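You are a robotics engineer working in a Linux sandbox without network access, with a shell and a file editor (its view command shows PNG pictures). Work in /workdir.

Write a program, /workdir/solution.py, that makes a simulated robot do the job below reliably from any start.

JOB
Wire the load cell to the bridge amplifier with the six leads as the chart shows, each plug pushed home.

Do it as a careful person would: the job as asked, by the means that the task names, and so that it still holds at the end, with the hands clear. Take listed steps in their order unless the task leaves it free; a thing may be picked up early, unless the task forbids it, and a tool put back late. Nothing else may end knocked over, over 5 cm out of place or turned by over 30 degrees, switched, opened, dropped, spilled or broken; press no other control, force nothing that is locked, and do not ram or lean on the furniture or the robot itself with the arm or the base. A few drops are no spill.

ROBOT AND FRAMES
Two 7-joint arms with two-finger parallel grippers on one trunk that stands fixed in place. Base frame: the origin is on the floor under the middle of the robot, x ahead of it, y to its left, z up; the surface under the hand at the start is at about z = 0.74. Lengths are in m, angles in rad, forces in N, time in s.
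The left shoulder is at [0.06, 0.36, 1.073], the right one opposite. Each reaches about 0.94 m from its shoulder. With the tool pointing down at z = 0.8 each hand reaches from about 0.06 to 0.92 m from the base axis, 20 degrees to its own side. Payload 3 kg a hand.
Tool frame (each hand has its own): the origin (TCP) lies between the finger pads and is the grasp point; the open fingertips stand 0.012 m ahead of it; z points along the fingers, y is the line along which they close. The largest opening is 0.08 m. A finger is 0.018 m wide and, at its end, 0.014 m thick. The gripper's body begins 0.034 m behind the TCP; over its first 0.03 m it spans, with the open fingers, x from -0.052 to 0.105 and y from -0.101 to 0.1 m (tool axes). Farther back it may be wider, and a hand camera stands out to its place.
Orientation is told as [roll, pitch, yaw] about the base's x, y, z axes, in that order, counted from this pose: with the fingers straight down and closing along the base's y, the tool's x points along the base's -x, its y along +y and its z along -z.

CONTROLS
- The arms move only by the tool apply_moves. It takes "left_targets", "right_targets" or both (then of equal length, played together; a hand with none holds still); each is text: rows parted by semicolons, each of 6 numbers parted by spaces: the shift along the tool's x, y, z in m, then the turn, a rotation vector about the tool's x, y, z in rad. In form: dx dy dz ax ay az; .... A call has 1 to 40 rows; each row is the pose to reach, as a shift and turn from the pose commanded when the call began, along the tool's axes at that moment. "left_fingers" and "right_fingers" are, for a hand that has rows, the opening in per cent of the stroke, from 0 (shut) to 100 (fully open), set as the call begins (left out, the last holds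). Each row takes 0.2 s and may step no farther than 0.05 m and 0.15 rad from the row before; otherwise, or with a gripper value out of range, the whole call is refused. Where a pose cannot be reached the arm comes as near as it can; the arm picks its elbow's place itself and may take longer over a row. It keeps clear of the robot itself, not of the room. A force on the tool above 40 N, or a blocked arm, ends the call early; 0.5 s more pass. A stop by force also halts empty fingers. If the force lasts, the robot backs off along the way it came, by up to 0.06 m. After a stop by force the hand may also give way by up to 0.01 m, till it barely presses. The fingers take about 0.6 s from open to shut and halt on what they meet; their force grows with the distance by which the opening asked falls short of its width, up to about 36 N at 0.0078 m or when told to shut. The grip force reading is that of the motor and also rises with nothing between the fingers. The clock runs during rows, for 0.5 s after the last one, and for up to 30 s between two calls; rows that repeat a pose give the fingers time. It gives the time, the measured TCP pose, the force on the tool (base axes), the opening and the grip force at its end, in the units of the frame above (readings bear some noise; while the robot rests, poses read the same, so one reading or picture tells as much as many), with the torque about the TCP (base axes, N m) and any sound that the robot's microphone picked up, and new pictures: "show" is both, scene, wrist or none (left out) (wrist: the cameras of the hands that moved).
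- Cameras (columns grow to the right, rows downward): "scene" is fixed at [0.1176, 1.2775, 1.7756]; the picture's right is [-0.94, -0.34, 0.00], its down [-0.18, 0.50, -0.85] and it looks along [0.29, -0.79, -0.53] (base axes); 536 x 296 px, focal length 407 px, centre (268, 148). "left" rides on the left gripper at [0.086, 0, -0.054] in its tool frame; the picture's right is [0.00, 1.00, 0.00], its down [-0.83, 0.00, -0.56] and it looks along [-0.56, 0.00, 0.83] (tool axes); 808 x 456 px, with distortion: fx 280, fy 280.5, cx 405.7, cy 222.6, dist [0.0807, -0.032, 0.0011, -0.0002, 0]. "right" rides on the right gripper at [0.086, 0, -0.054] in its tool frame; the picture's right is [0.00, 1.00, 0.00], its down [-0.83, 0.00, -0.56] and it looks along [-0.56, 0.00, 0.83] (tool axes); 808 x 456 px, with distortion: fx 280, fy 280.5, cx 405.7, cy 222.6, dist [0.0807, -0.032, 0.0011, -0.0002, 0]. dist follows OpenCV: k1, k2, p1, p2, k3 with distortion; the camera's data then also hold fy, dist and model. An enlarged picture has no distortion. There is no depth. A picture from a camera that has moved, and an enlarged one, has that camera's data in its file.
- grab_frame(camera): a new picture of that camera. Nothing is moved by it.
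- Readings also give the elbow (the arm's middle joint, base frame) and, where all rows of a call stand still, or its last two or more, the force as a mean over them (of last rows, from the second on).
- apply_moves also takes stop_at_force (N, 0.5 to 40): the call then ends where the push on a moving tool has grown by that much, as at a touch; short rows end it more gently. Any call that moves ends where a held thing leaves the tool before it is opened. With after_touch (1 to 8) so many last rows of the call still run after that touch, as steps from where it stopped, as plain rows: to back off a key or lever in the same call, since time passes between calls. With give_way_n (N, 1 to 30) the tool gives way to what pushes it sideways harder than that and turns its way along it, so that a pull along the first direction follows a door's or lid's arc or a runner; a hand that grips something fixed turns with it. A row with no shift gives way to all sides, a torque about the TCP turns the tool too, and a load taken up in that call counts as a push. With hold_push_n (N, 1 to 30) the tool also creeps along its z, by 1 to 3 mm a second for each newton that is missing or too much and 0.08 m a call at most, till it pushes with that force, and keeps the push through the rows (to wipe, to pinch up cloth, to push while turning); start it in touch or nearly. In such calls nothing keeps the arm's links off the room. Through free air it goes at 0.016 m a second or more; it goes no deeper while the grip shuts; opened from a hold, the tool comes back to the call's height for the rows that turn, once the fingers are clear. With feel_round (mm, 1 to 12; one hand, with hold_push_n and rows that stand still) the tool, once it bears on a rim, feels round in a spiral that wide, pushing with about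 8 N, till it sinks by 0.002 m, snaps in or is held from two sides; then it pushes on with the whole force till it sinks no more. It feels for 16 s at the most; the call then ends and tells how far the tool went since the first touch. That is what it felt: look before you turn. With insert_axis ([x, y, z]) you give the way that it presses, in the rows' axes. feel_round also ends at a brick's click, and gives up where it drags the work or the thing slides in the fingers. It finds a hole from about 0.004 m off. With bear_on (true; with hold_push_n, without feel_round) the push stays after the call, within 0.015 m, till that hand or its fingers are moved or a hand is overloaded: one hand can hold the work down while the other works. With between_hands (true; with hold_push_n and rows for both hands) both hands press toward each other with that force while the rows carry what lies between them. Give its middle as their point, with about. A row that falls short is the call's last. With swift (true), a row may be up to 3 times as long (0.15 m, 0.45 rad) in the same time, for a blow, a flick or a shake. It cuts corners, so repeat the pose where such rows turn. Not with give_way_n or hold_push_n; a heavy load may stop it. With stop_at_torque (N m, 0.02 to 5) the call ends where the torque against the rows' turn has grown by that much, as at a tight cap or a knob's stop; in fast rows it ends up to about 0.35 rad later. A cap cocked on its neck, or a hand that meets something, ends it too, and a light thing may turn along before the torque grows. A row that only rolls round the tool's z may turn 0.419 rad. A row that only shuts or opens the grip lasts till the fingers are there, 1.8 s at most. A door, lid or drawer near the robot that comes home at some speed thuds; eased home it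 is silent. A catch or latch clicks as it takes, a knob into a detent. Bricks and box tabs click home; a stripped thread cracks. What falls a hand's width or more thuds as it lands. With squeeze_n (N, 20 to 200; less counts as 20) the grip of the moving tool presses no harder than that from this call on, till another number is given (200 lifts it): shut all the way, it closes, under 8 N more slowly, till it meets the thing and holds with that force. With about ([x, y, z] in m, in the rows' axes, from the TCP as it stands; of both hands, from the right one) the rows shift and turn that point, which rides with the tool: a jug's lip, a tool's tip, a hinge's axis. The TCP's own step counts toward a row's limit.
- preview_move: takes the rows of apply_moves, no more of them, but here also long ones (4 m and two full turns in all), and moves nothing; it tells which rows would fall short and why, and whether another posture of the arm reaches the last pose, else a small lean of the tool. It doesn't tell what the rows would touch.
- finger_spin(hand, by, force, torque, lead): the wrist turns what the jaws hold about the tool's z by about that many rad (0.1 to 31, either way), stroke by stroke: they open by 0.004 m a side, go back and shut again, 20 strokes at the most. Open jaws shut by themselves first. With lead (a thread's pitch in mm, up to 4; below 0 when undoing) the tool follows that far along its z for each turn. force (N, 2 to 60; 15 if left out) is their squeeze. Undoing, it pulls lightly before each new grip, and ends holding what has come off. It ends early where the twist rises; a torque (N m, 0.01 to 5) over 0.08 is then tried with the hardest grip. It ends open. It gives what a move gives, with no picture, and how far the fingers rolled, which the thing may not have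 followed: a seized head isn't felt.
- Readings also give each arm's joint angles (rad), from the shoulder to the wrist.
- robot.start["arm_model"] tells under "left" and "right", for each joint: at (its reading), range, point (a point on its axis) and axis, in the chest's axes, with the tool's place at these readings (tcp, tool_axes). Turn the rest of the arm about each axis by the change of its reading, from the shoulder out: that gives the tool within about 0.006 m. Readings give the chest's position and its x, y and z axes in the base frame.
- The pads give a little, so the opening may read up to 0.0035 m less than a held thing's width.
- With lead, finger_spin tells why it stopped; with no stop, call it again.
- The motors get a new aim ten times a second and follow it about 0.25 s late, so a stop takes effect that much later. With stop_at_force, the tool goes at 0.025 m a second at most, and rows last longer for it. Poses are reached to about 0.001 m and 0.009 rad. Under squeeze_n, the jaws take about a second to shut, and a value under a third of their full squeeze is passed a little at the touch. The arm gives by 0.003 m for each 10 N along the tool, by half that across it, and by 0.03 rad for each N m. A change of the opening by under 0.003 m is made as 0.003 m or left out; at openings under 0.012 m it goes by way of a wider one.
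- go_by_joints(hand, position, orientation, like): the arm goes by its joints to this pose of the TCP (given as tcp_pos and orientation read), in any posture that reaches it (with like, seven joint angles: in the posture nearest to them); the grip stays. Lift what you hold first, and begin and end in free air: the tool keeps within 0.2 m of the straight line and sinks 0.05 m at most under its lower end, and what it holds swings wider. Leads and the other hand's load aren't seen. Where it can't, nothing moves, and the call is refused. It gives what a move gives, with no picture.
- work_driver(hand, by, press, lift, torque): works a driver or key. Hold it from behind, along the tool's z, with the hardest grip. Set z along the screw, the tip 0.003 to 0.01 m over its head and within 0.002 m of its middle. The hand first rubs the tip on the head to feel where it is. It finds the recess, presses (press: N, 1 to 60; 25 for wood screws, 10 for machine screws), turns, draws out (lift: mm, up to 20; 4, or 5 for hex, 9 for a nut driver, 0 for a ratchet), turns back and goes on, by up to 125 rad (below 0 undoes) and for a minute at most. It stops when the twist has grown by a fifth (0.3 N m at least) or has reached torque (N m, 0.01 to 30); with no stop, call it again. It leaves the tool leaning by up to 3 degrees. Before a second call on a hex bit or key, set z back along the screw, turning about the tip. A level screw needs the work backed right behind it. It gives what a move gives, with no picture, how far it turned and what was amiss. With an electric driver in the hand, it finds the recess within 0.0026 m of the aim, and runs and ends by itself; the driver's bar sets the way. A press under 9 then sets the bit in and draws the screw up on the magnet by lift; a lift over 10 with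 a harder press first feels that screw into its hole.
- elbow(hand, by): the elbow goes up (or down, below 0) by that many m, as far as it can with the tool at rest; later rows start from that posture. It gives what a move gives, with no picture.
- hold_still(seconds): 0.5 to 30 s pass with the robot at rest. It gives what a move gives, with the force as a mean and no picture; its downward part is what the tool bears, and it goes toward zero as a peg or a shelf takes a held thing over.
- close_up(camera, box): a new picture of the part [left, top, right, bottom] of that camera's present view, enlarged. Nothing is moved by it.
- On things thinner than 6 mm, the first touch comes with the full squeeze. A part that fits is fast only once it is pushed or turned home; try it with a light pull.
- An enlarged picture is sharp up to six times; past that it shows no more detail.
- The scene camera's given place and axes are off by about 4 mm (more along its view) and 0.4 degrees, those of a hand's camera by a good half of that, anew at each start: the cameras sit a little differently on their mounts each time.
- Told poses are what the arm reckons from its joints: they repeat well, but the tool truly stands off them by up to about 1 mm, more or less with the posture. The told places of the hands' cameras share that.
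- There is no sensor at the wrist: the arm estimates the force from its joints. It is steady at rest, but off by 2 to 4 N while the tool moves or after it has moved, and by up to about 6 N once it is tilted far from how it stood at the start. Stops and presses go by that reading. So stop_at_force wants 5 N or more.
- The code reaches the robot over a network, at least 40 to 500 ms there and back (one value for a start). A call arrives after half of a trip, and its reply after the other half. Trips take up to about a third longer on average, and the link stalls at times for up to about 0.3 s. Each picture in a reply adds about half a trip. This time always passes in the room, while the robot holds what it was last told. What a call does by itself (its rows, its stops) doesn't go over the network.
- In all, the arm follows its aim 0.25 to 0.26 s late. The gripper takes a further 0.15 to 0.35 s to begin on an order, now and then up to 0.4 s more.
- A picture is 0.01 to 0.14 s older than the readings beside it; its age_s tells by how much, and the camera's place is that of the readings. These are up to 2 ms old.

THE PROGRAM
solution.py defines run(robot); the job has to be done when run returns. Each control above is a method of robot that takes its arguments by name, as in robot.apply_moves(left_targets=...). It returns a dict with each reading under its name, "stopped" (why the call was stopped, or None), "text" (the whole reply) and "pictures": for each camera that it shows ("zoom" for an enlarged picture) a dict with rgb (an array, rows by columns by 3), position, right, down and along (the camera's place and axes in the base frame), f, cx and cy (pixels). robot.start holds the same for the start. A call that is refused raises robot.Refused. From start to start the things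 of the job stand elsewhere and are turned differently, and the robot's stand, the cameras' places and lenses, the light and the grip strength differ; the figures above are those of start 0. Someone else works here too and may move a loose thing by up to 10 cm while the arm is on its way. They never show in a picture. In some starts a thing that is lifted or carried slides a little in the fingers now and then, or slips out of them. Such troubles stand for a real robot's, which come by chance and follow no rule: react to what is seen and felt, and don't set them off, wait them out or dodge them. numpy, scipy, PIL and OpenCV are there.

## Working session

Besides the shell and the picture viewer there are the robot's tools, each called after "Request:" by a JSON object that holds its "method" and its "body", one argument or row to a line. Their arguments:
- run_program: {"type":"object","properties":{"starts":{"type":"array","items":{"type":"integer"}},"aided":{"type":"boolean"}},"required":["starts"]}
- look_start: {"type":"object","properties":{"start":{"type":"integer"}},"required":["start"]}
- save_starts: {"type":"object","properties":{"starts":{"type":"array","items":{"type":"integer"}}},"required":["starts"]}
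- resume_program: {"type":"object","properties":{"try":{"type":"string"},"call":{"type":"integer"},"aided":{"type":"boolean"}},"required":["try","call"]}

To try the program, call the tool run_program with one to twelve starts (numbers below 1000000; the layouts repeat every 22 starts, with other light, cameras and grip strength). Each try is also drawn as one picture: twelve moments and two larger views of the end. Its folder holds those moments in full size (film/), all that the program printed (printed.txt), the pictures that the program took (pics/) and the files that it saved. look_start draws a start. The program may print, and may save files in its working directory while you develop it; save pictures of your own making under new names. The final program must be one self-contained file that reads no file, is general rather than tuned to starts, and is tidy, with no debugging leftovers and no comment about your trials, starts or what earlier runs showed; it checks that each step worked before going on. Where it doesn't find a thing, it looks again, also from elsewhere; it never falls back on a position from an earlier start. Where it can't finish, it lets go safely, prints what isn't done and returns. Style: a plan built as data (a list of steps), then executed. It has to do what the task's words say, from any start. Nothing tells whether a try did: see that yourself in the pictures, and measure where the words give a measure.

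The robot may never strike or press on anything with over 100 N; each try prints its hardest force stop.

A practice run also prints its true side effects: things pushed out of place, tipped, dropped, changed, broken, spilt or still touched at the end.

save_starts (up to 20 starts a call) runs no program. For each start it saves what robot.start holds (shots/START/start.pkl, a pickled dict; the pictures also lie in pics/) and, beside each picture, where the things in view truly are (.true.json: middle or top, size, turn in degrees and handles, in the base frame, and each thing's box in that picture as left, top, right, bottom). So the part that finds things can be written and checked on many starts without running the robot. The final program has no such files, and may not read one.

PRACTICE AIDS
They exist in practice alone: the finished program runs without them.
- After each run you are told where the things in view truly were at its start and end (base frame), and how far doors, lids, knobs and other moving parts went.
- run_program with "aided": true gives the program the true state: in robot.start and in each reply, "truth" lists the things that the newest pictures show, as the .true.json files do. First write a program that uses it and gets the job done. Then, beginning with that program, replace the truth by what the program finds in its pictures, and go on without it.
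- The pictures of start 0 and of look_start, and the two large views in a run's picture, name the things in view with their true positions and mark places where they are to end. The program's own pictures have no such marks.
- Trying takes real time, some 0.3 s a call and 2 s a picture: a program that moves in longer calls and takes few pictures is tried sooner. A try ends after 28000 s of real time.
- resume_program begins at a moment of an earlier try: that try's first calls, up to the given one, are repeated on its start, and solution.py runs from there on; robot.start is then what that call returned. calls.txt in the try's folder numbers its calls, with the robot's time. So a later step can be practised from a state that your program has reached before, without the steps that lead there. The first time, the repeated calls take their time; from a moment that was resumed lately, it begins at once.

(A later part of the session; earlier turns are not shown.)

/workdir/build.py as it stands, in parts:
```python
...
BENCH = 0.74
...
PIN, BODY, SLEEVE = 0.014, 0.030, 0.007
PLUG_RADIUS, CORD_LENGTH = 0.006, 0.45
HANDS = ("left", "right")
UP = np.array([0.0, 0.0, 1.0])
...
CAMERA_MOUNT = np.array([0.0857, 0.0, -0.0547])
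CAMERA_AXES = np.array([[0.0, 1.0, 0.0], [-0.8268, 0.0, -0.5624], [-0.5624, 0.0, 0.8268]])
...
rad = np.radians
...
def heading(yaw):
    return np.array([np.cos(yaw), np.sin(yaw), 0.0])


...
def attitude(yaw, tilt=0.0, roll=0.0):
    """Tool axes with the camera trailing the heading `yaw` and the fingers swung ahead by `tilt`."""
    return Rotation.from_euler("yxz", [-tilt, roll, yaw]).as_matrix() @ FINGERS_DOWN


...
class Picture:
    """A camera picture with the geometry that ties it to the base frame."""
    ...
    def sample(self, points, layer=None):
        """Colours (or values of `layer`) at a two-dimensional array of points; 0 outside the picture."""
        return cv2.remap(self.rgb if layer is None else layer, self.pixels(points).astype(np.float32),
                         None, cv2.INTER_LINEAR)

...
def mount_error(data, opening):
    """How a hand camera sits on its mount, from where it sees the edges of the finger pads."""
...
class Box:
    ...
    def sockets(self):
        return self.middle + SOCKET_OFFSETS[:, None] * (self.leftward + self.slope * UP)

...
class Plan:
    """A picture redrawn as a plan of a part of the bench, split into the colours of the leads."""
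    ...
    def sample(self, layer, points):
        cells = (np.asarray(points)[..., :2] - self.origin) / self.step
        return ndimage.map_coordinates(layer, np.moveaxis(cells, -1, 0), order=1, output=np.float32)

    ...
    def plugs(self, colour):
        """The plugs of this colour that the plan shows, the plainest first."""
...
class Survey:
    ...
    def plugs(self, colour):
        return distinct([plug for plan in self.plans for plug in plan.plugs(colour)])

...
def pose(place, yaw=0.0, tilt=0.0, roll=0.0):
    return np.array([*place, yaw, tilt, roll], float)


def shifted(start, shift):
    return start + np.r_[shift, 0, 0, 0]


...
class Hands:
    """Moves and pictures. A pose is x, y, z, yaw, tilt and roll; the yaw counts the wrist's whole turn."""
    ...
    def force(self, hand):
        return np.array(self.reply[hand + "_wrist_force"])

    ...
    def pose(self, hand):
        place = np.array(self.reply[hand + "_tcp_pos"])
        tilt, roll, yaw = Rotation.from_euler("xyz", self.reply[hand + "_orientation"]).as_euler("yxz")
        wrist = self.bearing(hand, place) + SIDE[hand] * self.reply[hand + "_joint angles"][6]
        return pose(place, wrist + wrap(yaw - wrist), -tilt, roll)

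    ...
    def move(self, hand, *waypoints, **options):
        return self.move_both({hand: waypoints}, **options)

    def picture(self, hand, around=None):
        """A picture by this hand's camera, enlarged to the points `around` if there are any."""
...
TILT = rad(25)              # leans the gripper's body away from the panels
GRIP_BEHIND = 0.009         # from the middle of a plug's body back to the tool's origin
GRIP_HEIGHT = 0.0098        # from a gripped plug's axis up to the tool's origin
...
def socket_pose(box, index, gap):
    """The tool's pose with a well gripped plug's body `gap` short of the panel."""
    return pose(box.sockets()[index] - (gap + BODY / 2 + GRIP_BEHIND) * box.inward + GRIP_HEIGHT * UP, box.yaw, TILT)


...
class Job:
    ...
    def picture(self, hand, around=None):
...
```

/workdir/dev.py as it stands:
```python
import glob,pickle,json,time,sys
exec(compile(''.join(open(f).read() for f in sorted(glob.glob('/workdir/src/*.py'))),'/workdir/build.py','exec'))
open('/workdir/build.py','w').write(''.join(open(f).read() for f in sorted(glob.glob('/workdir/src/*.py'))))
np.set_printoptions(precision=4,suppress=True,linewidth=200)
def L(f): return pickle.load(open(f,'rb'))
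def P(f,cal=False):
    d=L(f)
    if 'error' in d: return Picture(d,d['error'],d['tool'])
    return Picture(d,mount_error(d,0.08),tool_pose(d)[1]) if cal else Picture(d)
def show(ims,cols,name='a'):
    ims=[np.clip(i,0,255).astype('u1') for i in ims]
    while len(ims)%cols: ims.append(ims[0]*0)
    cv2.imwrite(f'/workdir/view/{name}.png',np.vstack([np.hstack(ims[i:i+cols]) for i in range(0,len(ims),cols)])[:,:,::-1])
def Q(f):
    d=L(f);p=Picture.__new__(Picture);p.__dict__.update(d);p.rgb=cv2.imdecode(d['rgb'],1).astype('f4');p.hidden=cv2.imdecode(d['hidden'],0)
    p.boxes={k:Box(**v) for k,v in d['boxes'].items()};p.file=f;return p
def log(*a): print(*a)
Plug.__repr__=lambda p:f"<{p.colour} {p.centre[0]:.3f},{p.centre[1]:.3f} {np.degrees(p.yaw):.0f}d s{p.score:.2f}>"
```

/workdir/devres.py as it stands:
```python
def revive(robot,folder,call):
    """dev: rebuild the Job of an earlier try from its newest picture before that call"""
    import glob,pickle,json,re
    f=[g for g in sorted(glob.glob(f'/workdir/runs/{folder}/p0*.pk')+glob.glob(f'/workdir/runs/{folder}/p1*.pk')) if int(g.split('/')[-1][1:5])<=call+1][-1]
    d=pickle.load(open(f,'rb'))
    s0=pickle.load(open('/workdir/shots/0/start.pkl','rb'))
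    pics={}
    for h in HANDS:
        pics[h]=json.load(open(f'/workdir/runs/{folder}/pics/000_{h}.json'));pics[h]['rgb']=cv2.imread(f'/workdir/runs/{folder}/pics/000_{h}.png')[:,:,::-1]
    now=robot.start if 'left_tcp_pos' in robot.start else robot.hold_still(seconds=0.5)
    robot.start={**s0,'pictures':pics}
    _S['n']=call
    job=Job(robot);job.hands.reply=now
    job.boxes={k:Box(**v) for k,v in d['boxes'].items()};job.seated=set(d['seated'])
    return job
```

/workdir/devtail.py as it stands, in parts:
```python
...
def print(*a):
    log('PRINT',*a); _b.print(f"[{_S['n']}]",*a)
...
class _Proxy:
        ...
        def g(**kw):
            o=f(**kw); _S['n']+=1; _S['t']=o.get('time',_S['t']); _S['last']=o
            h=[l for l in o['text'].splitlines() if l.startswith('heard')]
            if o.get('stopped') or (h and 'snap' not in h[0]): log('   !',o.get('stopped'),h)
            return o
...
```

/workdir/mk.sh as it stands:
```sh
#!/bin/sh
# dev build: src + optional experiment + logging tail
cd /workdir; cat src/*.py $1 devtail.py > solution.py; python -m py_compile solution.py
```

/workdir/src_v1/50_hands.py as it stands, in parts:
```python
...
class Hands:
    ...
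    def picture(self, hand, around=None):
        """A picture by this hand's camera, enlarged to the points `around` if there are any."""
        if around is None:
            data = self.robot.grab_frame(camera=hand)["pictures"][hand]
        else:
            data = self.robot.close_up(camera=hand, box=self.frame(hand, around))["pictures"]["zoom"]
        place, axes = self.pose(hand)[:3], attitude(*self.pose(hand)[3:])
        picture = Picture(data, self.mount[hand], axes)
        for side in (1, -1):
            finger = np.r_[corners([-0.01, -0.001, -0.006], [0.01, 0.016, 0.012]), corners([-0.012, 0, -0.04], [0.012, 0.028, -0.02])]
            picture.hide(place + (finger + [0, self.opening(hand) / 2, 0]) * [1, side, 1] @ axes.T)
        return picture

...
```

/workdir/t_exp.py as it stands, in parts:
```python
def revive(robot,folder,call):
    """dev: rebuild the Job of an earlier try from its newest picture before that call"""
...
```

View /workdir/view/a.png

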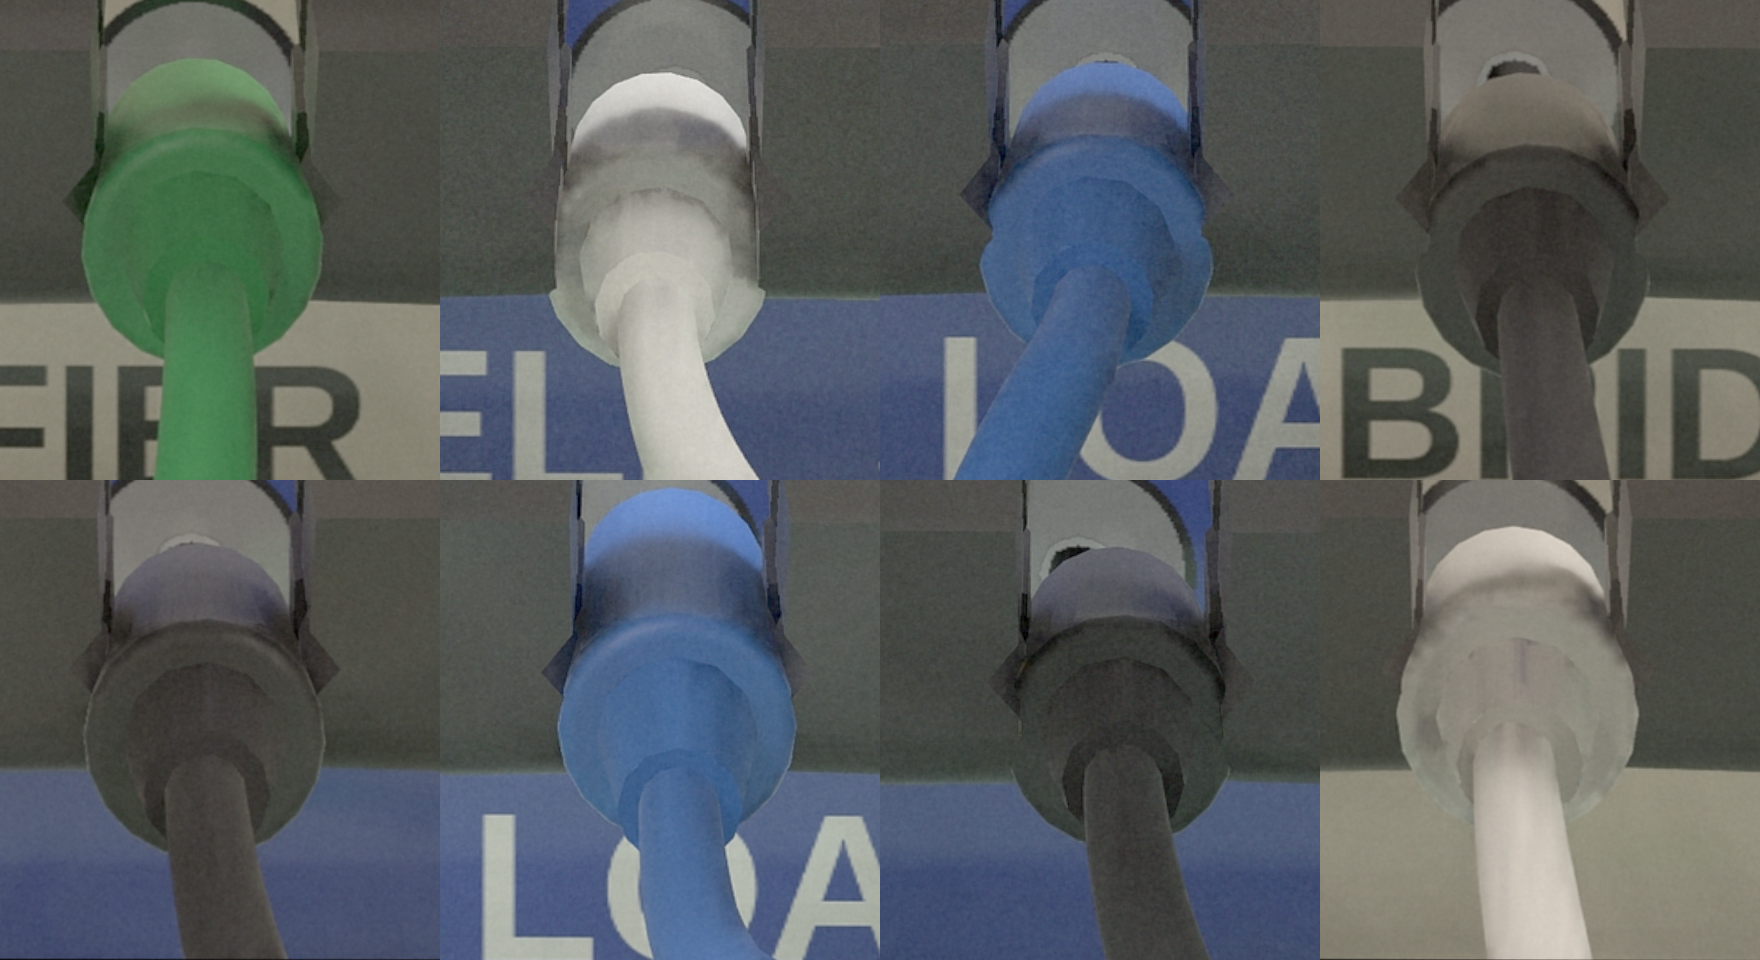

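```bash
cd /workdir && cat > /tmp/c.py <<'E'
from dev import *
ims=[]
for f in sorted(glob.glob('runs/022*/*aim*z.pk')):
    p=Q(f)
    mid=(p.pose[:3]-0.015*heading(p.pose[3]))*[1,1,0]+BENCH*UP
    t=min([t for t in p.truth if 'plug' in t['name']],key=lambda t:np.linalg.norm(t['centre']-mid))
    if np.linalg.norm(t['centre']-mid)>0.025: continue
    col=t['name'].split()[0]
    plan=Plan(p,mid,0.06,0.0005);g=min(plan.plugs(col),key=lambda g:np.linalg.norm(g.centre-mid))
    d=t['centre']-g.centre
    print(f[5:-3],g,(np.array([d@heading(g.yaw),d@heading(g.yaw+np.pi/2),d[2]])*1e3).round(1),t['tilt'])
    a=np.arange(0.04,-0.04,-0.0002);b=np.arange(0.012,-0.012,-0.0002)
    im=p.sample(g.centre+a[:,None,None]*heading(g.yaw)+b[None,:,None]*heading(g.yaw+np.pi/2)).copy()
    for r in (125,275): im[r,:20]=(255,0,255)
    cv2.putText(im,f'{d@heading(g.yaw)*1e3:.1f}',(3,15),0,0.5,(255,0,255),1)
    ims.append(im)
show(ims,11)
E
python /tmp/c.py
```

```text
022_start4/p0017_aim_rz <green 0.610,-0.021 100d s0.85> [ 2.6 -0.5  0. ] 90
022_start4/p0049_aim_lz <green 0.719,-0.040 57d s0.84> [-0.4 -0.8  0. ] 90
022_start4/p0077_aim_rz <white 0.674,-0.278 95d s0.74> [ 2.6 -0.1  0. ] 90
022_start4/p0117_aim_rz <white 0.667,-0.361 72d s0.80> [ 2.4 -0.4  0. ] 90
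022_start4/p0162_aim_rz <blue 0.603,-0.322 153d s0.85> [ 2.3 -0.8  0. ] 90
022_start4/p0197_aim_rz <blue 0.618,0.111 112d s0.88> [0.3 0.  2. ] 98
022_start4/p0287_aim_lz <red 0.717,0.348 62d s0.85> [ 3. -1.  0.] 90
022_start4/p0320_aim_lz <red 0.581,0.146 -140d s0.85> [ 1.9 -0.2  0. ] 90
022_start4/p0346_aim_lz <yellow 0.517,0.247 58d s0.85> [ 2.3 -1.2  0. ] 90
022_start4/p0376_aim_rz <yellow 0.552,0.063 179d s0.85> [ 3.1 -0.1  0. ] 90
022_start8/p0017_aim_rz <green 0.622,0.040 98d s0.86> [-0.1 -0.6  0. ] 90
022_start8/p0048_aim_lz <green 0.629,0.026 60d s0.87> [ 2.6 -0.7  0. ] 90
022_start8/p0076_aim_rz <white 0.653,-0.257 59d s0.76> [ 0.5 -1.8  0. ] 90
022_start8/p0107_aim_lz <white 0.509,-0.284 -73d s0.68> [ 3.1 -0.1  0. ] 90
022_start8/p0136_aim_rz <blue 0.600,-0.136 40d s0.85> [ 2.8 -2.1  0. ] 90
022_start8/p0183_aim_lz <blue 0.558,-0.076 120d s0.85> [ 3.  -0.2  0. ] 90
022_start8/p0272_aim_lz <red 0.674,0.494 66d s0.86> [ 2.7 -0.2  0. ] 90
022_start8/p0305_aim_lz <red 0.486,0.226 -90d s0.85> [ 2.8 -0.7  0. ] 90
022_start8/p0335_aim_lz <yellow 0.404,0.367 73d s0.86> [ 3.2 -0.4  0. ] 90
022_start8/p0370_aim_lz <yellow 0.430,0.032 -118d s0.85> [3.3 0.6 0. ] 90
```

View /workdir/view/a.png

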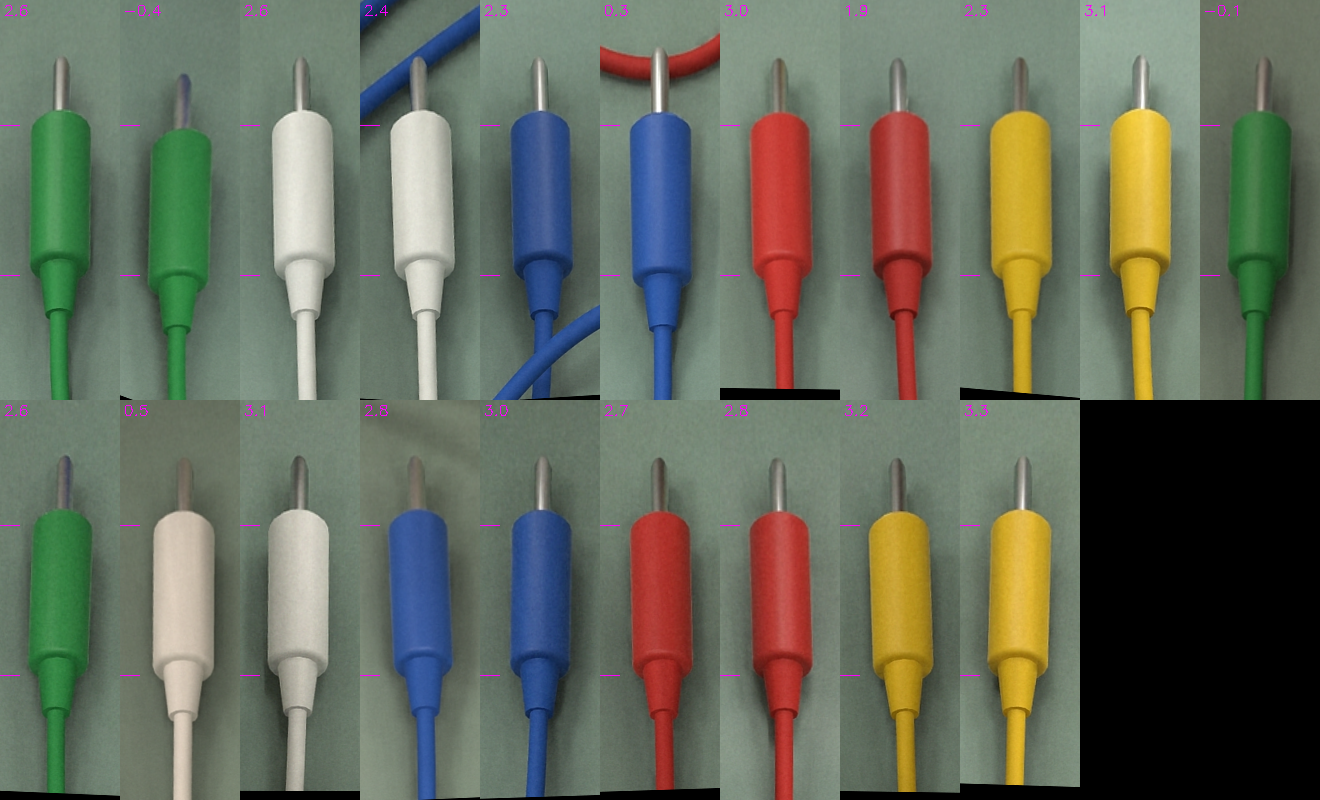

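```bash
cd /workdir && cat > src/65_held.py <<'E'
# ---------------------------------------------------------------- a plug between the fingers

# Arcs of a plug that its hand's camera sees: place along the plug, radius, and angles from the top to either side.
RIMS = [(BODY / 2 - 0.001, PLUG_RADIUS, np.linspace(0.1, 1.0, 14)), (0.001 - BODY / 2, PLUG_RADIUS, np.linspace(1.7, 2.65, 14)),
        (-BODY / 2, 0.004, np.linspace(0.2, 1.7, 7)), (-BODY / 2 - 0.009, 0.0026, np.linspace(0.2, 1.7, 7))]


def held_plug(picture, tool):
    """How a plug lies in the fingers, against a good grip: its shift ahead, leftward and up, and its pitch."""
    axes = attitude(*tool[3:]) @ attitude(0, TILT).T
    middle = tool[:3] + axes @ [GRIP_BEHIND, 0, -GRIP_HEIGHT]
    colour = np.log(cv2.GaussianBlur(picture.rgb, (0, 0), 1.5) + 12)
    along, radius, angle = np.array([(x, r, side * a) for x, r, angles in RIMS for a in angles for side in (1, -1)]).T
    outward = np.stack([0 * angle, np.sin(angle), np.cos(angle)], -1)

    def scores(lies):
        pitch = lies[:, 3:]
        axis = lies[:, None, :3] + np.stack([along * np.cos(pitch), 0 * along * pitch, along * np.sin(pitch)], -1)
        axis[..., 0] -= radius * outward[:, 2] * np.sin(pitch)
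        inner, outer = (picture.sample(middle + (axis + (radius + d)[:, None] * outward) @ axes.T, colour) for d in (-0.0002, 0.0002))
        return np.tanh(np.linalg.norm(inner - outer, axis=-1) / 0.25).mean(1) - (lies[:, 0] / 0.02) ** 2

    lies = np.stack(np.meshgrid([-0.004, 0, 0.004], [-0.0003, 0, 0.0003], np.arange(-0.005, 0.008, 0.0003),
                                rad(np.arange(-15, 15.1, 1.0))), -1).reshape(-1, 4)
    nudges = np.stack(np.meshgrid(*[[-1, -0.5, 0, 0.5, 1]] * 4), -1).reshape(-1, 4) * [0.002, 0.0002, 0.0005, 0.015]
    for scale in (1, 1, 0.5, 0.25, 0):
        score = scores(lies)
        lies = lies[score.argmax()] + scale * nudges
    return lies[0], score.max()


E
cat > /tmp/d.py <<'E'
from dev import *
for run in ('022_start8','022_start4'):
    al=sorted(glob.glob(f'/workdir/runs/{run}/*insert*z.pk'))
    pushes=[l for l in open(f'/workdir/runs/{run}/log.txt') if ' push ' in l]
    for f0,f,pl in zip(al[::2],al[1::2],pushes):
        p=Q(f);p0=Q(f0)
        t=min([t for t in p.truth if 'plug' in t['name']],key=lambda t:np.linalg.norm(t['centre']-p.pose[:3]))
        d=t['centre']-p.pose[:3]; y=p.pose[3]
        tr=[tuple(map(float,w.split(':'))) for w in pl.split() if ':' in w and w[-1].isdigit()]
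        t0=time.time();l,s=held_plug(p,p.pose);dt=time.time()-t0;l0,s0=held_plug(p0,p0.pose)
        sk=min([k for b in p.boxes.values() for k in b.sockets()],key=lambda k:np.linalg.norm(k-p.pose[:3]))
        F=lambda l:np.r_[l[:3]*1e3,np.degrees(l[3])].round(1)
        pad=(l[2]-0.008*l[3]+sk[2]-0.78)
        print(f[-18:-3],F(l),f'{s:.2f}',F(l0),f'{s0:.2f}','true',np.round([d@heading(y)*1e3-12.5,d[2]*1e3+9.8,t['tilt']-90],1),f'sock {sk[2]*1e3-780:.1f} pad {(l[2]-0.008*l[3])*1e3:.1f}','peak',max(t[1] for t in tr),'snap' in pl)
print(dt)
E
python /tmp/d.py
```

```text
p0029_insert_rz [  1.2   0.8   7.4 -10.4] 0.76 [-1.   0.2  0.4 -0.8] 0.73 true [-3.   0.2  0. ] sock 0.3 pad 8.9 peak 16.0 True
p0058_insert_lz [ 1.2 -0.3  1.9 10.3] 0.80 [ 0.5  0.4  0.  -0.2] 0.79 true [-0.9 -0.4  1. ] sock 0.3 pad 0.4 peak 14.0 True
p0088_insert_rz [ 0.5  0.8  7.5 -9.6] 0.73 [-1.2  0.7  0.9 -0.8] 0.75 true [-2.5  1.5  0. ] sock -0.6 pad 8.8 peak 12.0 True
p0117_insert_lz [ 1.2  0.2 -0.7 -0.8] 0.80 [-0.5  0.3  0.5 -4.1] 0.69 true [ 0.7 -0.9  1. ] sock -0.4 pad -0.6 peak 31.0 False
p0148_insert_rz [ 1.   0.7  1.8 13. ] 0.84 [ 0.8  0.8 -0.2  1.7] 0.85 true [0.4 0.2 2. ] sock -0.8 pad -0.0 peak 21.0 False
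p0193_insert_lz [-1.   0.3  3.3 11.6] 0.79 [ 1.   0.3 -0.5 -0.1] 0.76 true [-1.5 -0.2  0. ] sock -0.2 pad 1.7 peak 16.0 True
p0224_insert_rz [-1.8  0.3  3.1 12.6] 0.81 [ 1.2  0.4 -1.4 -1. ] 0.83 true [18.5  1.7  0. ] sock -1.4 pad 1.4 peak 16.0 True
p0253_insert_rz [  1.2   0.6   8.  -10.2] 0.74 [ -0.2   0.4  -2.2 -14. ] 0.61 true [17.8  0.1  3. ] sock -0.6 pad 9.4 peak 9.0 True
p0284_insert_lz [ 0.2  0.2 -0.4  4.2] 0.85 [ 0.5  0.  -0.7  4.4] 0.86 true [-1.4 -0.2  5. ] sock -0.4 pad -1.0 peak 24.0 True
p0315_insert_lz [ 1.2  0.3  0.2 -0.5] 0.75 [ 0.8  0.3  0.3 -0.7] 0.77 true [ 0.5 -0.2  0. ] sock -0.5 pad 0.3 peak 15.0 False
p0347_insert_lz [ 1.5  0.2 -0.1  3.7] 0.88 [1.2 0.4 0.4 3.5] 0.87 true [ 0.6 -0.2  5. ] sock -0.2 pad -0.6 peak 28.0 True
p0380_insert_lz [-0.5  0.2 -1.  -0.5] 0.86 [-1.2  0.6 -0.6 -0.8] 0.82 true [-3.7 -0.6  0. ] sock -0.2 pad -1.0 peak 16.0 True
p0029_insert_rz [  0.8   0.1   7.3 -11. ] 0.80 [ -1.8  -0.7  -3.6 -14.6] 0.62 true [-4.4 -0.9  0. ] sock -0.1 pad 8.8 peak 13.0 True
p0059_insert_lz [1.8 0.3 2.6 9.9] 0.77 [ 2.3  0.4 -0.  -0.8] 0.75 true [2.1 0.3 0. ] sock -0.7 pad 1.2 peak 20.0 True
p0089_insert_rz [ 0.2 -0.5  7.7 -9.5] 0.74 [-1.  -0.7 -0.8 -9.3] 0.59 true [-0.1 -0.6  0. ] sock -0.1 pad 9.0 peak 10.0 True
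p0127_insert_rz [  2.3  -0.4   8.3 -10.5] 0.74 [ -0.2  -0.3   3.8 -12. ] 0.61 true [-0.8 -0.4  0. ] sock 0.2 pad 9.7 peak 10.0 True
p0174_insert_rz [  0.2   0.3   7.3 -10.9] 0.75 [  0.2  -0.3   2.  -13.9] 0.59 true [-0.1 -0.6  0. ] sock -0.3 pad 8.8 peak 22.0 False
p0207_insert_rz [  1.8   0.3   7.9 -10.2] 0.74 [-2.5  0.   7.2  3.9] 0.57 true [-2.1  2.1  8. ] sock -0.1 pad 9.3 peak 25.0 False
p0243_insert_rz [  1.5  -0.4   6.9 -10. ] 0.73 [ -0.2  -0.6  -0.8 -13.4] 0.58 true [17.  -0.2  0. ] sock 0.1 pad 8.3 peak 10.0 True
p0269_insert_rz [  0.2   0.3   8.  -10.3] 0.71 [-3.  -0.1  0.7  4.1] 0.62 true [20.7  0.4  0. ] sock 0.0 pad 9.5 peak 19.0 True
p0299_insert_lz [-0.2  0.4 -0.5 -0.3] 0.83 [ 0.2  0.4 -0.9 -0.2] 0.83 true [-0.8  0.2  1. ] sock -0.6 pad -0.5 peak 18.0 False
p0330_insert_lz [ 0.5  0.2 -0.7 -0.7] 0.83 [ 0.8  0.5 -0.5 -0.5] 0.86 true [-0.2  0.4  0. ] sock -0.8 pad -0.6 peak 14.0 True
p0358_insert_lz [ 0.2  0.4 -0.5 -0.5] 0.86 [ 0.2 -0.1 -0.9 -0.5] 0.84 true [-1.  -0.2  0. ] sock -0.6 pad -0.4 peak 13.0 True
p0386_insert_rz [  1.   -0.2   7.4 -10.9] 0.75 [-1.  -0.7  2.3 -7.9] 0.71 true [-1.1  0.3  0. ] sock 0.0 pad 8.9 peak 15.0 True
0.15465521812438965
```

```bash
cd /workdir && cat > /tmp/b.py <<'E'
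from dev import *
ims=[]
for f in sorted(glob.glob('runs/022*/*insert*z.pk'))[::2]:
    p=Q(f)
    y=p.pose[3];c=p.pose[:3]-GRIP_HEIGHT*UP+(GRIP_BEHIND-0.015)*heading(y)
    o=np.arange(-0.010,0.010,0.0001);o2=np.arange(-0.011,0.013,0.0001)[::-1]
    im=p.sample(c-o[None,:,None]*heading(y+np.pi/2)+o2[:,None,None]*UP)
    im=255*(im/255)**0.6; im[::4,100]=(255,0,255);im[130,::4]=(255,0,255)
    cv2.putText(im,f[14:21]+f[-5:-4],(3,12),0,0.45,(255,0,255),1)
    ims.append(im)
show(ims,8)
E
python /tmp/b.py
```

```text
(no output)
```

View /workdir/view/a.png

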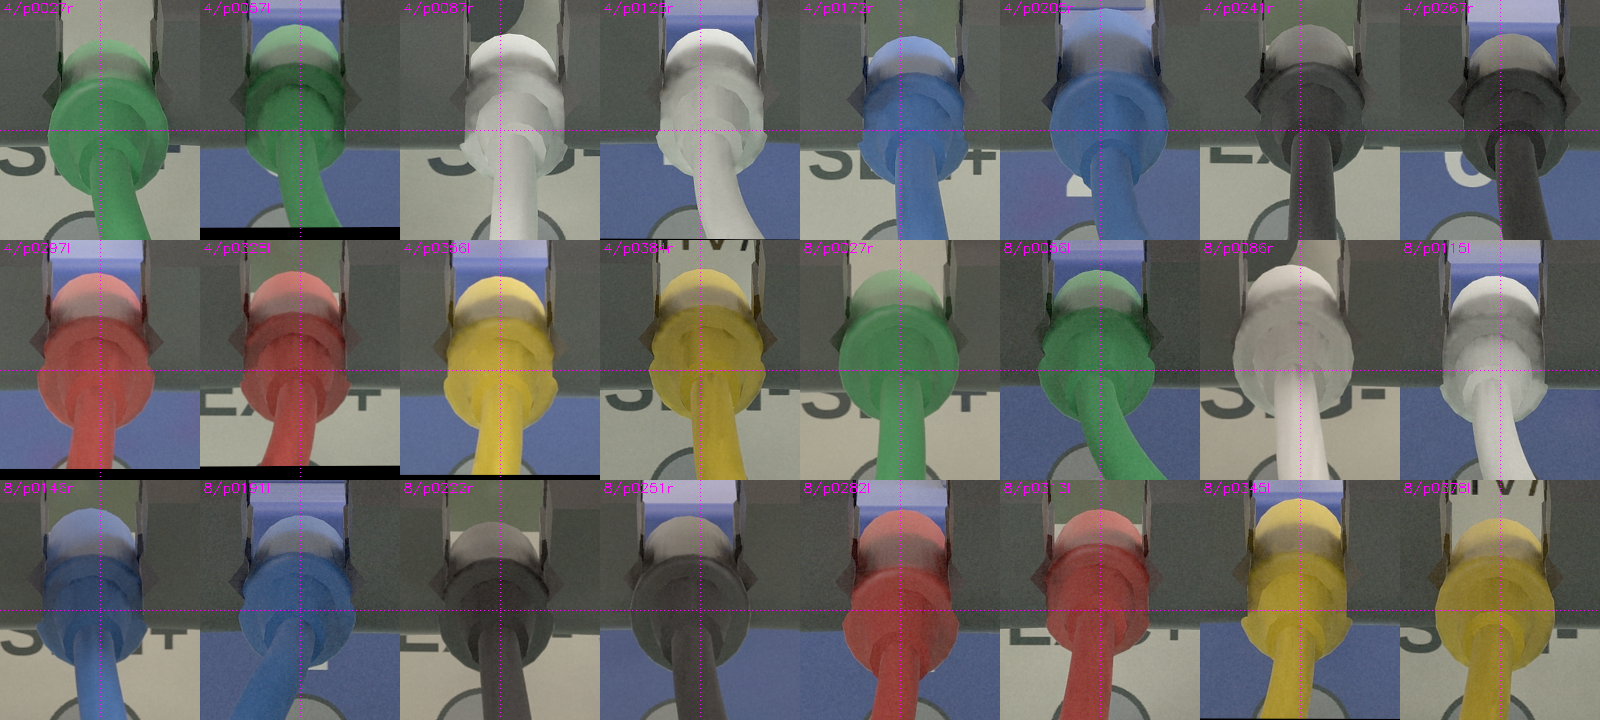

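```bash
cd /workdir && cat > /tmp/e.py <<'E'
from dev import *
for run in ('022_start4','022_start8'):
  for h in HANDS:
    d=json.load(open(f'runs/{run}/pics/000_{h}.json'));d['rgb']=cv2.imread(f'runs/{run}/pics/000_{h}.png')[:,:,::-1]
    e=mount_error(d,0.08);print(run,h,e*1e3)
    for kind in ('aim_%sz','insert_%s','insert_%sz'):
        D=[]
        for f in sorted(glob.glob(f'runs/{run}/*{kind%h[0]}.pk')):
            p=Q(f);A=attitude(*p.pose[3:])
            r=Rotation.from_matrix(A.T@(p.axes.T@CAMERA_AXES)).as_rotvec()-e[3:] if kind[-1]!='z' else np.zeros(3)
            D.append(np.r_[A.T@(p.position-p.pose[:3])-CAMERA_MOUNT-e[:3],r])
        print('  ',kind,(np.mean(D,0)*1e3).round(2),(np.std(D,0)*1e3).round(2))
E
python /tmp/e.py
```

```text
022_start4 left [ 0.2084  0.3032 -1.5925  1.1904 -0.4477 -0.9537]
   aim_%sz [-0.39  0.13 -0.11  0.    0.    0.  ] [0.19 0.24 0.13 0.   0.   0.  ]
   insert_%s [ 0.06  0.21 -0.15 -1.65  0.95  1.14] [0.27 0.24 0.2  1.04 0.55 0.61]
   insert_%sz [ 0.2   0.18 -0.15  0.    0.    0.  ] [0.2  0.2  0.19 0.   0.   0.  ]
022_start4 right [-0.6441  1.6877  1.5425 -0.7851  0.3468 -0.4604]
   aim_%sz [ 0.54 -0.04 -0.41  0.    0.    0.  ] [0.45 0.66 0.42 0.   0.   0.  ]
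   insert_%s [-0.24 -1.08 -0.05 -1.33  0.71  1.07] [0.19 0.28 0.21 0.62 0.49 0.59]
   insert_%sz [-0.26 -1.17 -0.05  0.    0.    0.  ] [0.22 0.31 0.27 0.   0.   0.  ]
022_start8 left [-0.4187 -0.4744  1.2538  1.1347  0.3024 -0.445 ]
   aim_%sz [-0.13  0.02  0.01  0.    0.    0.  ] [0.22 0.32 0.13 0.   0.   0.  ]
   insert_%s [-0.32 -0.02  0.19 -2.2   0.65  0.3 ] [0.26 0.23 0.21 0.7  0.72 0.46]
   insert_%sz [-0.31 -0.02  0.15  0.    0.    0.  ] [0.24 0.19 0.24 0.   0.   0.  ]
022_start8 right [ 0.1566  1.6058  0.5984 -1.2306  0.2143 -0.1193]
   aim_%sz [-0.39  0.78  0.04  0.    0.    0.  ] [0.33 0.24 0.23 0.   0.   0.  ]
   insert_%s [ 0.33  0.49 -0.38 -1.64  0.87  0.21] [0.18 0.17 0.22 0.72 0.9  0.53]
   insert_%sz [ 0.36  0.5  -0.42  0.    0.    0.  ] [0.16 0.25 0.29 0.   0.   0.  ]
```

```bash
cd /workdir && python - <<'E'
s=open('src/50_hands.py').read()
s=s.replace("        picture = Picture(data, self.mount[hand], axes)\n","        picture = Picture({**data, \"position\": place + axes @ CAMERA_MOUNT}, self.mount[hand], axes)\n")
open('src/50_hands.py','w').write(s)
E
cat > /tmp/d.py <<'E'
from dev import *
for run in ('022_start8','022_start4'):
    E={}
    for h in HANDS:
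        d=json.load(open(f'runs/{run}/pics/000_{h}.json'));d['rgb']=cv2.imread(f'runs/{run}/pics/000_{h}.png')[:,:,::-1];E[h]=mount_error(d,0.08)
    def R(f):
        p=Q(f);n=p.pose[:3]+attitude(*p.pose[3:])@(CAMERA_MOUNT+E[p.hand][:3]);p.off=p.position-n;p.position=n;return p
    al=sorted(glob.glob(f'/workdir/runs/{run}/*insert*z.pk'))
    pushes=[l for l in open(f'/workdir/runs/{run}/log.txt') if ' push ' in l]
    for f0,f,pl in zip(al[::2],al[1::2],pushes):
        p=R(f);p0=R(f0)
        t=min([t for t in p.truth if 'plug' in t['name']],key=lambda t:np.linalg.norm(t['centre']-p.pose[:3]))
        d=t['centre']-p.pose[:3]; y=p.pose[3]
        tr=[tuple(map(float,w.split(':'))) for w in pl.split() if ':' in w and w[-1].isdigit()]
        l,s=held_plug(p0,p0.pose)
        sk=min([k for b in p.boxes.values() for k in b.sockets()],key=lambda k:np.linalg.norm(k-p.pose[:3]))
        F=lambda l:np.r_[l[:3]*1e3,np.degrees(l[3])].round(1)
        print(f[-18:-3],F(l),f'{s:.2f}','true',np.round([d@heading(y)*1e3-12.5,d[2]*1e3+9.8,t['tilt']-90],1),f'sock {sk[2]*1e3-780:.1f} pad {(l[2]-0.008*l[3]+p0.off[2]+0.22*l[0])*1e3:.1f} lat {(l[1]+p0.off@heading(y+np.pi/2))*1e3:.1f}','peak',max(t[1] for t in tr),'snap' in pl)
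E
python /tmp/d.py
```

```text
p0029_insert_rz [-1.   0.   0.4 -0.9] 0.73 true [-3.   0.2  0. ] sock 0.3 pad 0.4 lat 0.2 peak 16.0 True
p0058_insert_lz [ 0.5  0.4 -0.2  0. ] 0.79 true [-0.9 -0.4  1. ] sock 0.3 pad 0.2 lat 0.4 peak 14.0 True
p0088_insert_rz [-0.8  0.2  0.4 -1. ] 0.75 true [-2.5  1.5  0. ] sock -0.6 pad 0.9 lat 0.6 peak 12.0 True
p0117_insert_lz [ 2.3  0.5 -1.1  0.3] 0.79 true [ 0.7 -0.9  1. ] sock -0.4 pad -0.6 lat 0.8 peak 31.0 False
p0148_insert_rz [ 1.2  0.3 -0.6  1.7] 0.85 true [0.4 0.2 2. ] sock -0.8 pad -0.1 lat 0.8 peak 21.0 False
p0193_insert_lz [ -1.5   0.2   2.6 -11. ] 0.71 true [-1.5 -0.2  0. ] sock -0.2 pad 3.6 lat 0.3 peak 16.0 True
p0224_insert_rz [ 1.5  0.1 -1.1 -1. ] 0.83 true [18.5  1.7  0. ] sock -1.4 pad -0.9 lat 0.3 peak 16.0 True
p0253_insert_rz [ 0.2  0.2 -0.9 -0.2] 0.82 true [17.8  0.1  3. ] sock -0.6 pad -0.5 lat 1.0 peak 9.0 True
p0284_insert_lz [ 0.   0.3 -0.3  4.3] 0.86 true [-1.4 -0.2  5. ] sock -0.4 pad -1.3 lat 0.0 peak 24.0 True
p0315_insert_lz [ 0.5  0.3  0.1 -0.7] 0.77 true [ 0.5 -0.2  0. ] sock -0.5 pad 0.5 lat 0.4 peak 15.0 False
p0347_insert_lz [ 1.   0.3 -0.1  3.6] 0.88 true [ 0.6 -0.2  5. ] sock -0.2 pad 0.1 lat 0.4 peak 28.0 True
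p0380_insert_lz [-0.8  0.5 -0.9 -0.6] 0.82 true [-3.7 -0.6  0. ] sock -0.2 pad -0.8 lat 0.5 peak 16.0 True
p0029_insert_rz [-1.8 -0.  -1.1 -0.5] 0.78 true [-4.4 -0.9  0. ] sock -0.1 pad -1.1 lat -0.8 peak 13.0 True
p0059_insert_lz [-1.8  0.2  2.4 -8.8] 0.76 true [2.1 0.3 0. ] sock -0.7 pad 3.4 lat 0.5 peak 20.0 True
p0089_insert_rz [ 1.5  0.  -0.5 -0.4] 0.76 true [-0.1 -0.6  0. ] sock -0.1 pad -0.1 lat -1.5 peak 10.0 True
p0127_insert_rz [ 0.8  0.  -0.4 -0.5] 0.80 true [-0.8 -0.4  0. ] sock 0.2 pad 0.4 lat -1.2 peak 10.0 True
p0174_insert_rz [ 0.5  0.  -0.6 -0.5] 0.82 true [-0.1 -0.6  0. ] sock -0.3 pad -0.4 lat -1.3 peak 22.0 False
p0207_insert_rz [0.8 0.  1.4 6.9] 0.69 true [-2.1  2.1  8. ] sock -0.1 pad 0.6 lat -0.9 peak 25.0 False
p0243_insert_rz [2.3 0.1 0.3 0.9] 0.81 true [17.  -0.2  0. ] sock 0.1 pad 0.7 lat -1.1 peak 10.0 True
p0269_insert_rz [ 0.8  0.1 -0.1 -0.7] 0.82 true [20.7  0.4  0. ] sock 0.0 pad 0.1 lat -1.3 peak 19.0 True
p0299_insert_lz [ 0.2  0.3 -0.8 -0.2] 0.83 true [-0.8  0.2  1. ] sock -0.6 pad -0.7 lat 0.5 peak 18.0 False
p0330_insert_lz [ 0.8  0.1 -0.7 -0.6] 0.86 true [-0.2  0.4  0. ] sock -0.8 pad -0.3 lat 0.5 peak 14.0 True
p0358_insert_lz [ 0.5  0.2 -0.5 -0.6] 0.84 true [-1.  -0.2  0. ] sock -0.6 pad -0.7 lat -0.1 peak 13.0 True
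p0386_insert_rz [ 0.   0.   0.4 -0.1] 0.84 true [-1.1  0.3  0. ] sock 0.0 pad 0.4 lat -0.7 peak 15.0 True
```

```bash
cd /workdir && cat devres.py > t_exp.py; cat >> t_exp.py <<'E'
def run(robot):
    job=revive(robot,'022_start8',116);H=job.hands;hand='left';box=job.boxes['cell'];home=socket_pose(box,3,0)
    B=np.array([box.inward,box.leftward,UP])
    def st():
        p=B@(H.pose(hand)-home)[:3]*1e3;F=B@H.force(hand)
        return f"({p[0]:.1f},{p[2]:.1f}|{-F[0]:.0f},{F[2]:.0f})"
    def tr():
        o=robot.close_up(camera='left',box=[350,150,460,260])
        return [t['tilt'] for t in o['truth'] if t['name']=='white plug' and t['centre'][1]>0]
    for dz,dy in ((0,0),(1,0),(2,0),(3,0),(1.2,1.5),(1.2,-1.5),(-1,0),(3.5,0)):
        off=np.r_[np.array([0,dy,dz])@B*1e-3,0,0,0];H.heard=''
        H.move(hand,socket_pose(box,3,0.017)+off,speed=0.01);T=[st(),tr()]
        H.move(hand,socket_pose(box,3,0.005)+off,speed=0.01);T.append(st())
        for i in range(12):
            p=H.pose(hand)
            if -H.force(hand)@box.inward<13: H.move(hand,shifted(p,0.0015*box.inward))
            else:
                T+=[tr(),'DITHER']
                for d in (2,-4,2):
                    H.move(hand,shifted(H.pose(hand),d*1e-3*UP*(1+0.5*(T.count('DITHER')-1))),speed=0.006);T.append(st())
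                    if 'snap' in H.heard: break
            T.append(st())
            if 'snap' in H.heard or T.count('DITHER')>2: break
        log(dz,dy,*T,H.heard)
        T=[]
        for i in range(9):
            H.move(hand,shifted(H.pose(hand),-0.003*box.inward),speed=0.01);T.append(st())
            if (H.pose(hand)-home)[:3]@box.inward<-0.008: break
        H.move(hand,socket_pose(box,3,0.02)+off,speed=0.02)
        log('    out',*T[-4:],H.heard)
E
./mk.sh t_exp.py
```

```text
(no output)
```

Request:
{"method": "resume_program", "body": {
  "try": "022_start8",
  "call": 116,
  "aided": true
}}

```text
start 8: the program ran to its end; ended at 290 s after 131 calls; force stops 0; side effects: lc white lead b is still touched; picture: runs/025_start8/film.png
truly, at the start (base frame, m): red lead middle [0.641, 0.358, 0.742]; red plug middle [0.675, 0.496, 0.746], turned -3.0 degrees; red plug middle [0.717, 0.478, 0.746], turned 154.0 degrees; blue lead middle [0.444, -0.259, 0.742]; blue plug middle [0.496, -0.127, 0.746], turned -12.0 degrees; blue plug middle [0.535, -0.15, 0.746], turned 146.0 degrees; green lead middle [0.662, -0.096, 0.742]; green plug middle [0.623, 0.04, 0.746], turned -177.0 degrees; green plug middle [0.669, 0.046, 0.746], turned -179.0 degrees; white lead middle [0.603, -0.389, 0.742]; white plug middle [0.655, -0.257, 0.746], turned 145.0 degrees; white plug middle [0.695, -0.281, 0.746], turned 143.0 degrees; yellow lead middle [0.389, 0.229, 0.742]; yellow plug middle [0.405, 0.37, 0.746], turned 152.0 degrees; yellow plug middle [0.449, 0.357, 0.746], turned -10.0 degrees; black lead middle [0.474, -0.049, 0.742]
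truly, at the end (base frame, m): red lead middle [0.641, 0.358, 0.742]; red plug middle [0.675, 0.496, 0.746], turned -3.0 degrees; red plug middle [0.717, 0.478, 0.746], turned 154.0 degrees; blue lead middle [0.492, -0.118, 0.743]; blue plug middle [0.62, 0.007, 0.748], turned 108.0 degrees; blue plug middle [0.603, -0.136, 0.746], turned 131.0 degrees; green lead middle [0.65, 0.009, 0.757]; green plug middle [0.724, -0.158, 0.78], turned -92.0 degrees; green plug middle [0.714, 0.181, 0.78], turned -71.0 degrees; white lead middle [0.626, -0.029, 0.764]; white plug middle [0.721, -0.195, 0.78], turned -81.0 degrees; white plug middle [0.702, 0.143, 0.787], turned 41.0 degrees; yellow lead middle [0.389, 0.229, 0.742]; yellow plug middle [0.405, 0.37, 0.746], turned 152.0 degrees; yellow plug middle [0.449, 0.357, 0.746], turned -10.0 degrees; black lead middle [0.474, -0.049, 0.742]
```

```bash
cd /workdir; cat $(ls -d runs/* | tail -1)/log.txt | cut -c1-600
```

```text
[134 171s] 0 0 (-16.6,-0.1|1,-2) [90] (-6.9,-1.1|8,1) (-6.7,-1.0|9,1) (-6.5,-0.9|15,1) [94] DITHER (-5.9,-0.5|11,-1) (-5.9,-0.5|13,7) (-5.9,-0.5|12,3) (-5.9,-0.5|12,3) (-5.9,-0.5|15,4) [94] DITHER (-5.0,-0.1|11,-2) (-5.0,-0.1|16,9) (-5.0,-0.1|15,4) (-5.0,-0.1|15,4) [93] DITHER (-4.7,-0.0|9,-4) (-4.7,-0.1|14,11) (-4.7,-0.1|12,4) (-4.7,-0.1|12,4) 
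[139 176s]     out (-4.7,-0.1|5,1) (-4.7,-0.1|-3,-1) (-8.0,-0.5|-2,-1) (-11.8,-1.1|-0,-1) 
[151 188s] 1 0 (-17.6,0.8|1,-0) [94] (-6.2,0.1|4,-2) (-5.7,0.1|8,-0) (-5.2,0.1|9,0) (-4.3,0.3|13,1) (-4.2,0.4|17,2) [92] DITHER (-2.1,0.5|10,-3) (-2.1,0.4|12,4) (-2.0,0.4|11,0) (-2.0,0.4|11,0) (-1.2,0.8|13,0) heard: snap
[157 194s]    ! None ['heard: pop']
[157 194s]     out (-1.3,0.7|-3,-3) (-2.7,0.6|-8,-3) (-7.3,1.0|-3,-2) (-10.4,1.0|-3,-2) heard: snapheard: pop
[164 201s] 2 0 (-18.1,2.5|1,-2) [91] (-6.3,1.6|7,-1) (-5.4,1.5|9,-0) (-5.0,1.6|11,-0) (-2.8,1.6|11,-0) (-1.7,1.6|10,-0) heard: snap
[169 206s]    ! None ['heard: pop']
[169 206s]     out (-1.7,1.5|1,-3) (-1.7,1.6|-4,-4) (-4.0,2.4|-8,-5) (-9.0,2.5|-1,-1) heard: snapheard: pop
[177 214s] 3 0 (-17.3,3.2|0,-2) [88] (-6.3,3.1|5,-3) (-5.5,2.7|8,-2) (-4.8,2.8|10,-1) (-4.1,2.7|11,-2) (-2.1,2.4|10,-2) (-0.4,2.3|10,-2) heard: snap
[182 219s]    ! None ['heard: pop']
[183 220s]     out (-0.4,2.2|-5,-7) (-1.8,2.5|-11,-8) (-3.6,2.6|-15,-8) (-12.4,3.9|-1,-2) heard: snapheard: pop
[190 227s] 1.2 1.5 (-17.1,2.1|1,-1) [86] (-6.1,1.8|7,1) (-5.3,1.8|9,2) (-5.0,1.8|10,2) (-3.5,1.5|10,0) (-1.9,1.8|10,1) heard: snap
[195 233s]    ! None ['heard: pop']
[195 233s]     out (-1.9,1.7|3,-1) (-1.9,1.6|-6,-3) (-5.5,1.7|-5,-2) (-9.4,1.7|-3,-1) heard: snapheard: pop
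[203 240s] 1.2 -1.5 (-17.1,1.1|1,-2) [90] (-6.7,0.5|4,-1) (-5.8,0.6|7,0) (-5.2,0.9|9,0) (-4.2,0.7|11,2) (-1.9,0.9|10,1) (-0.7,0.8|10,0) heard: snap
[208 246s]    ! None ['heard: pop']
[209 247s]     out (-0.8,0.8|-6,-4) (-2.5,0.9|-9,-4) (-7.9,1.1|-4,-2) (-11.3,1.4|-3,-2) heard: snapheard: pop
[226 266s] -1 0 (-17.4,-0.6|1,0) [91] (-13.9,-3.6|22,1) [94] DITHER (-13.8,-3.5|20,-2) (-13.4,-5.7|21,1) (-13.4,-5.6|17,-3) (-13.4,-5.6|17,-3) [97] DITHER (-7.2,-0.7|3,-5) (-6.9,-1.9|7,4) (-6.8,-1.7|6,-0) (-6.8,-1.7|6,-0) (-6.8,-1.7|8,0) (-6.4,-1.6|13,1) [96] DITHER (-5.2,-0.5|7,-5) (-5.3,-0.5|10,10) (-5.3,-0.5|8,2) (-5.3,-0.5|8,2) 
[230 270s]     out (-5.3,-0.5|0,1) (-5.3,-0.5|-8,-1) (-8.8,-1.1|-3,1) 
[245 288s] 3.5 0 (-17.4,2.8|1,-2) [95] (-13.1,3.1|21,0) [95] DITHER (-13.1,2.8|19,-3) (-12.7,1.0|20,1) (-12.6,1.0|19,-2) (-12.6,1.0|19,-2) [99] DITHER (-12.5,1.4|18,-7) (-12.3,-0.3|20,1) (-12.3,-0.1|17,-5) (-12.3,-0.1|17,-5) [101] DITHER (-12.0,2.4|17,-7) (-10.9,-0.9|16,1) (-10.8,0.2|12,-6) (-10.8,0.2|12,-6) 
[247 290s]     out (-11.1,1.7|6,-4) 
[247 290s] real 263.0016 cpu 1.1895
```

```bash
cd /workdir
cat > sheet.py <<'E'
from dev import *
# usage: sheet.py run [first last] : plan views of the surveys of a try
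run=sys.argv[1];lo,hi=(int(sys.argv[2]),int(sys.argv[3])) if len(sys.argv)>2 else (0,9999)
res=float(sys.argv[4]) if len(sys.argv)>4 else 0.0024
fs=[f for f in sorted(glob.glob(f'runs/{run}/p*plans_*.pk')) if lo<=int(f.split('/')[-1][1:5])<=hi]
X,Y=np.meshgrid(np.arange(0.90,0.32,-res),np.arange(0.52,-0.52,-res),indexing='ij');G=np.stack([X,Y,X*0+0.745],-1)
ims=[]
for a,b in zip(fs,fs[1:]):
    if not (a.endswith('l.pk') and b.endswith('r.pk')): continue
    m=np.where((Y>0)[...,None],Q(a).sample(G),Q(b).sample(G)).astype('u1').copy()
    cv2.putText(m,b.split('/')[-1][1:5],(5,20),0,0.6,(255,0,255),2);ims.append(m)
show(ims[:20],min(len(ims),int(1750/ims[0].shape[1])))
E
python sheet.py 022_start8 14 400
```

```text
(no output)
```

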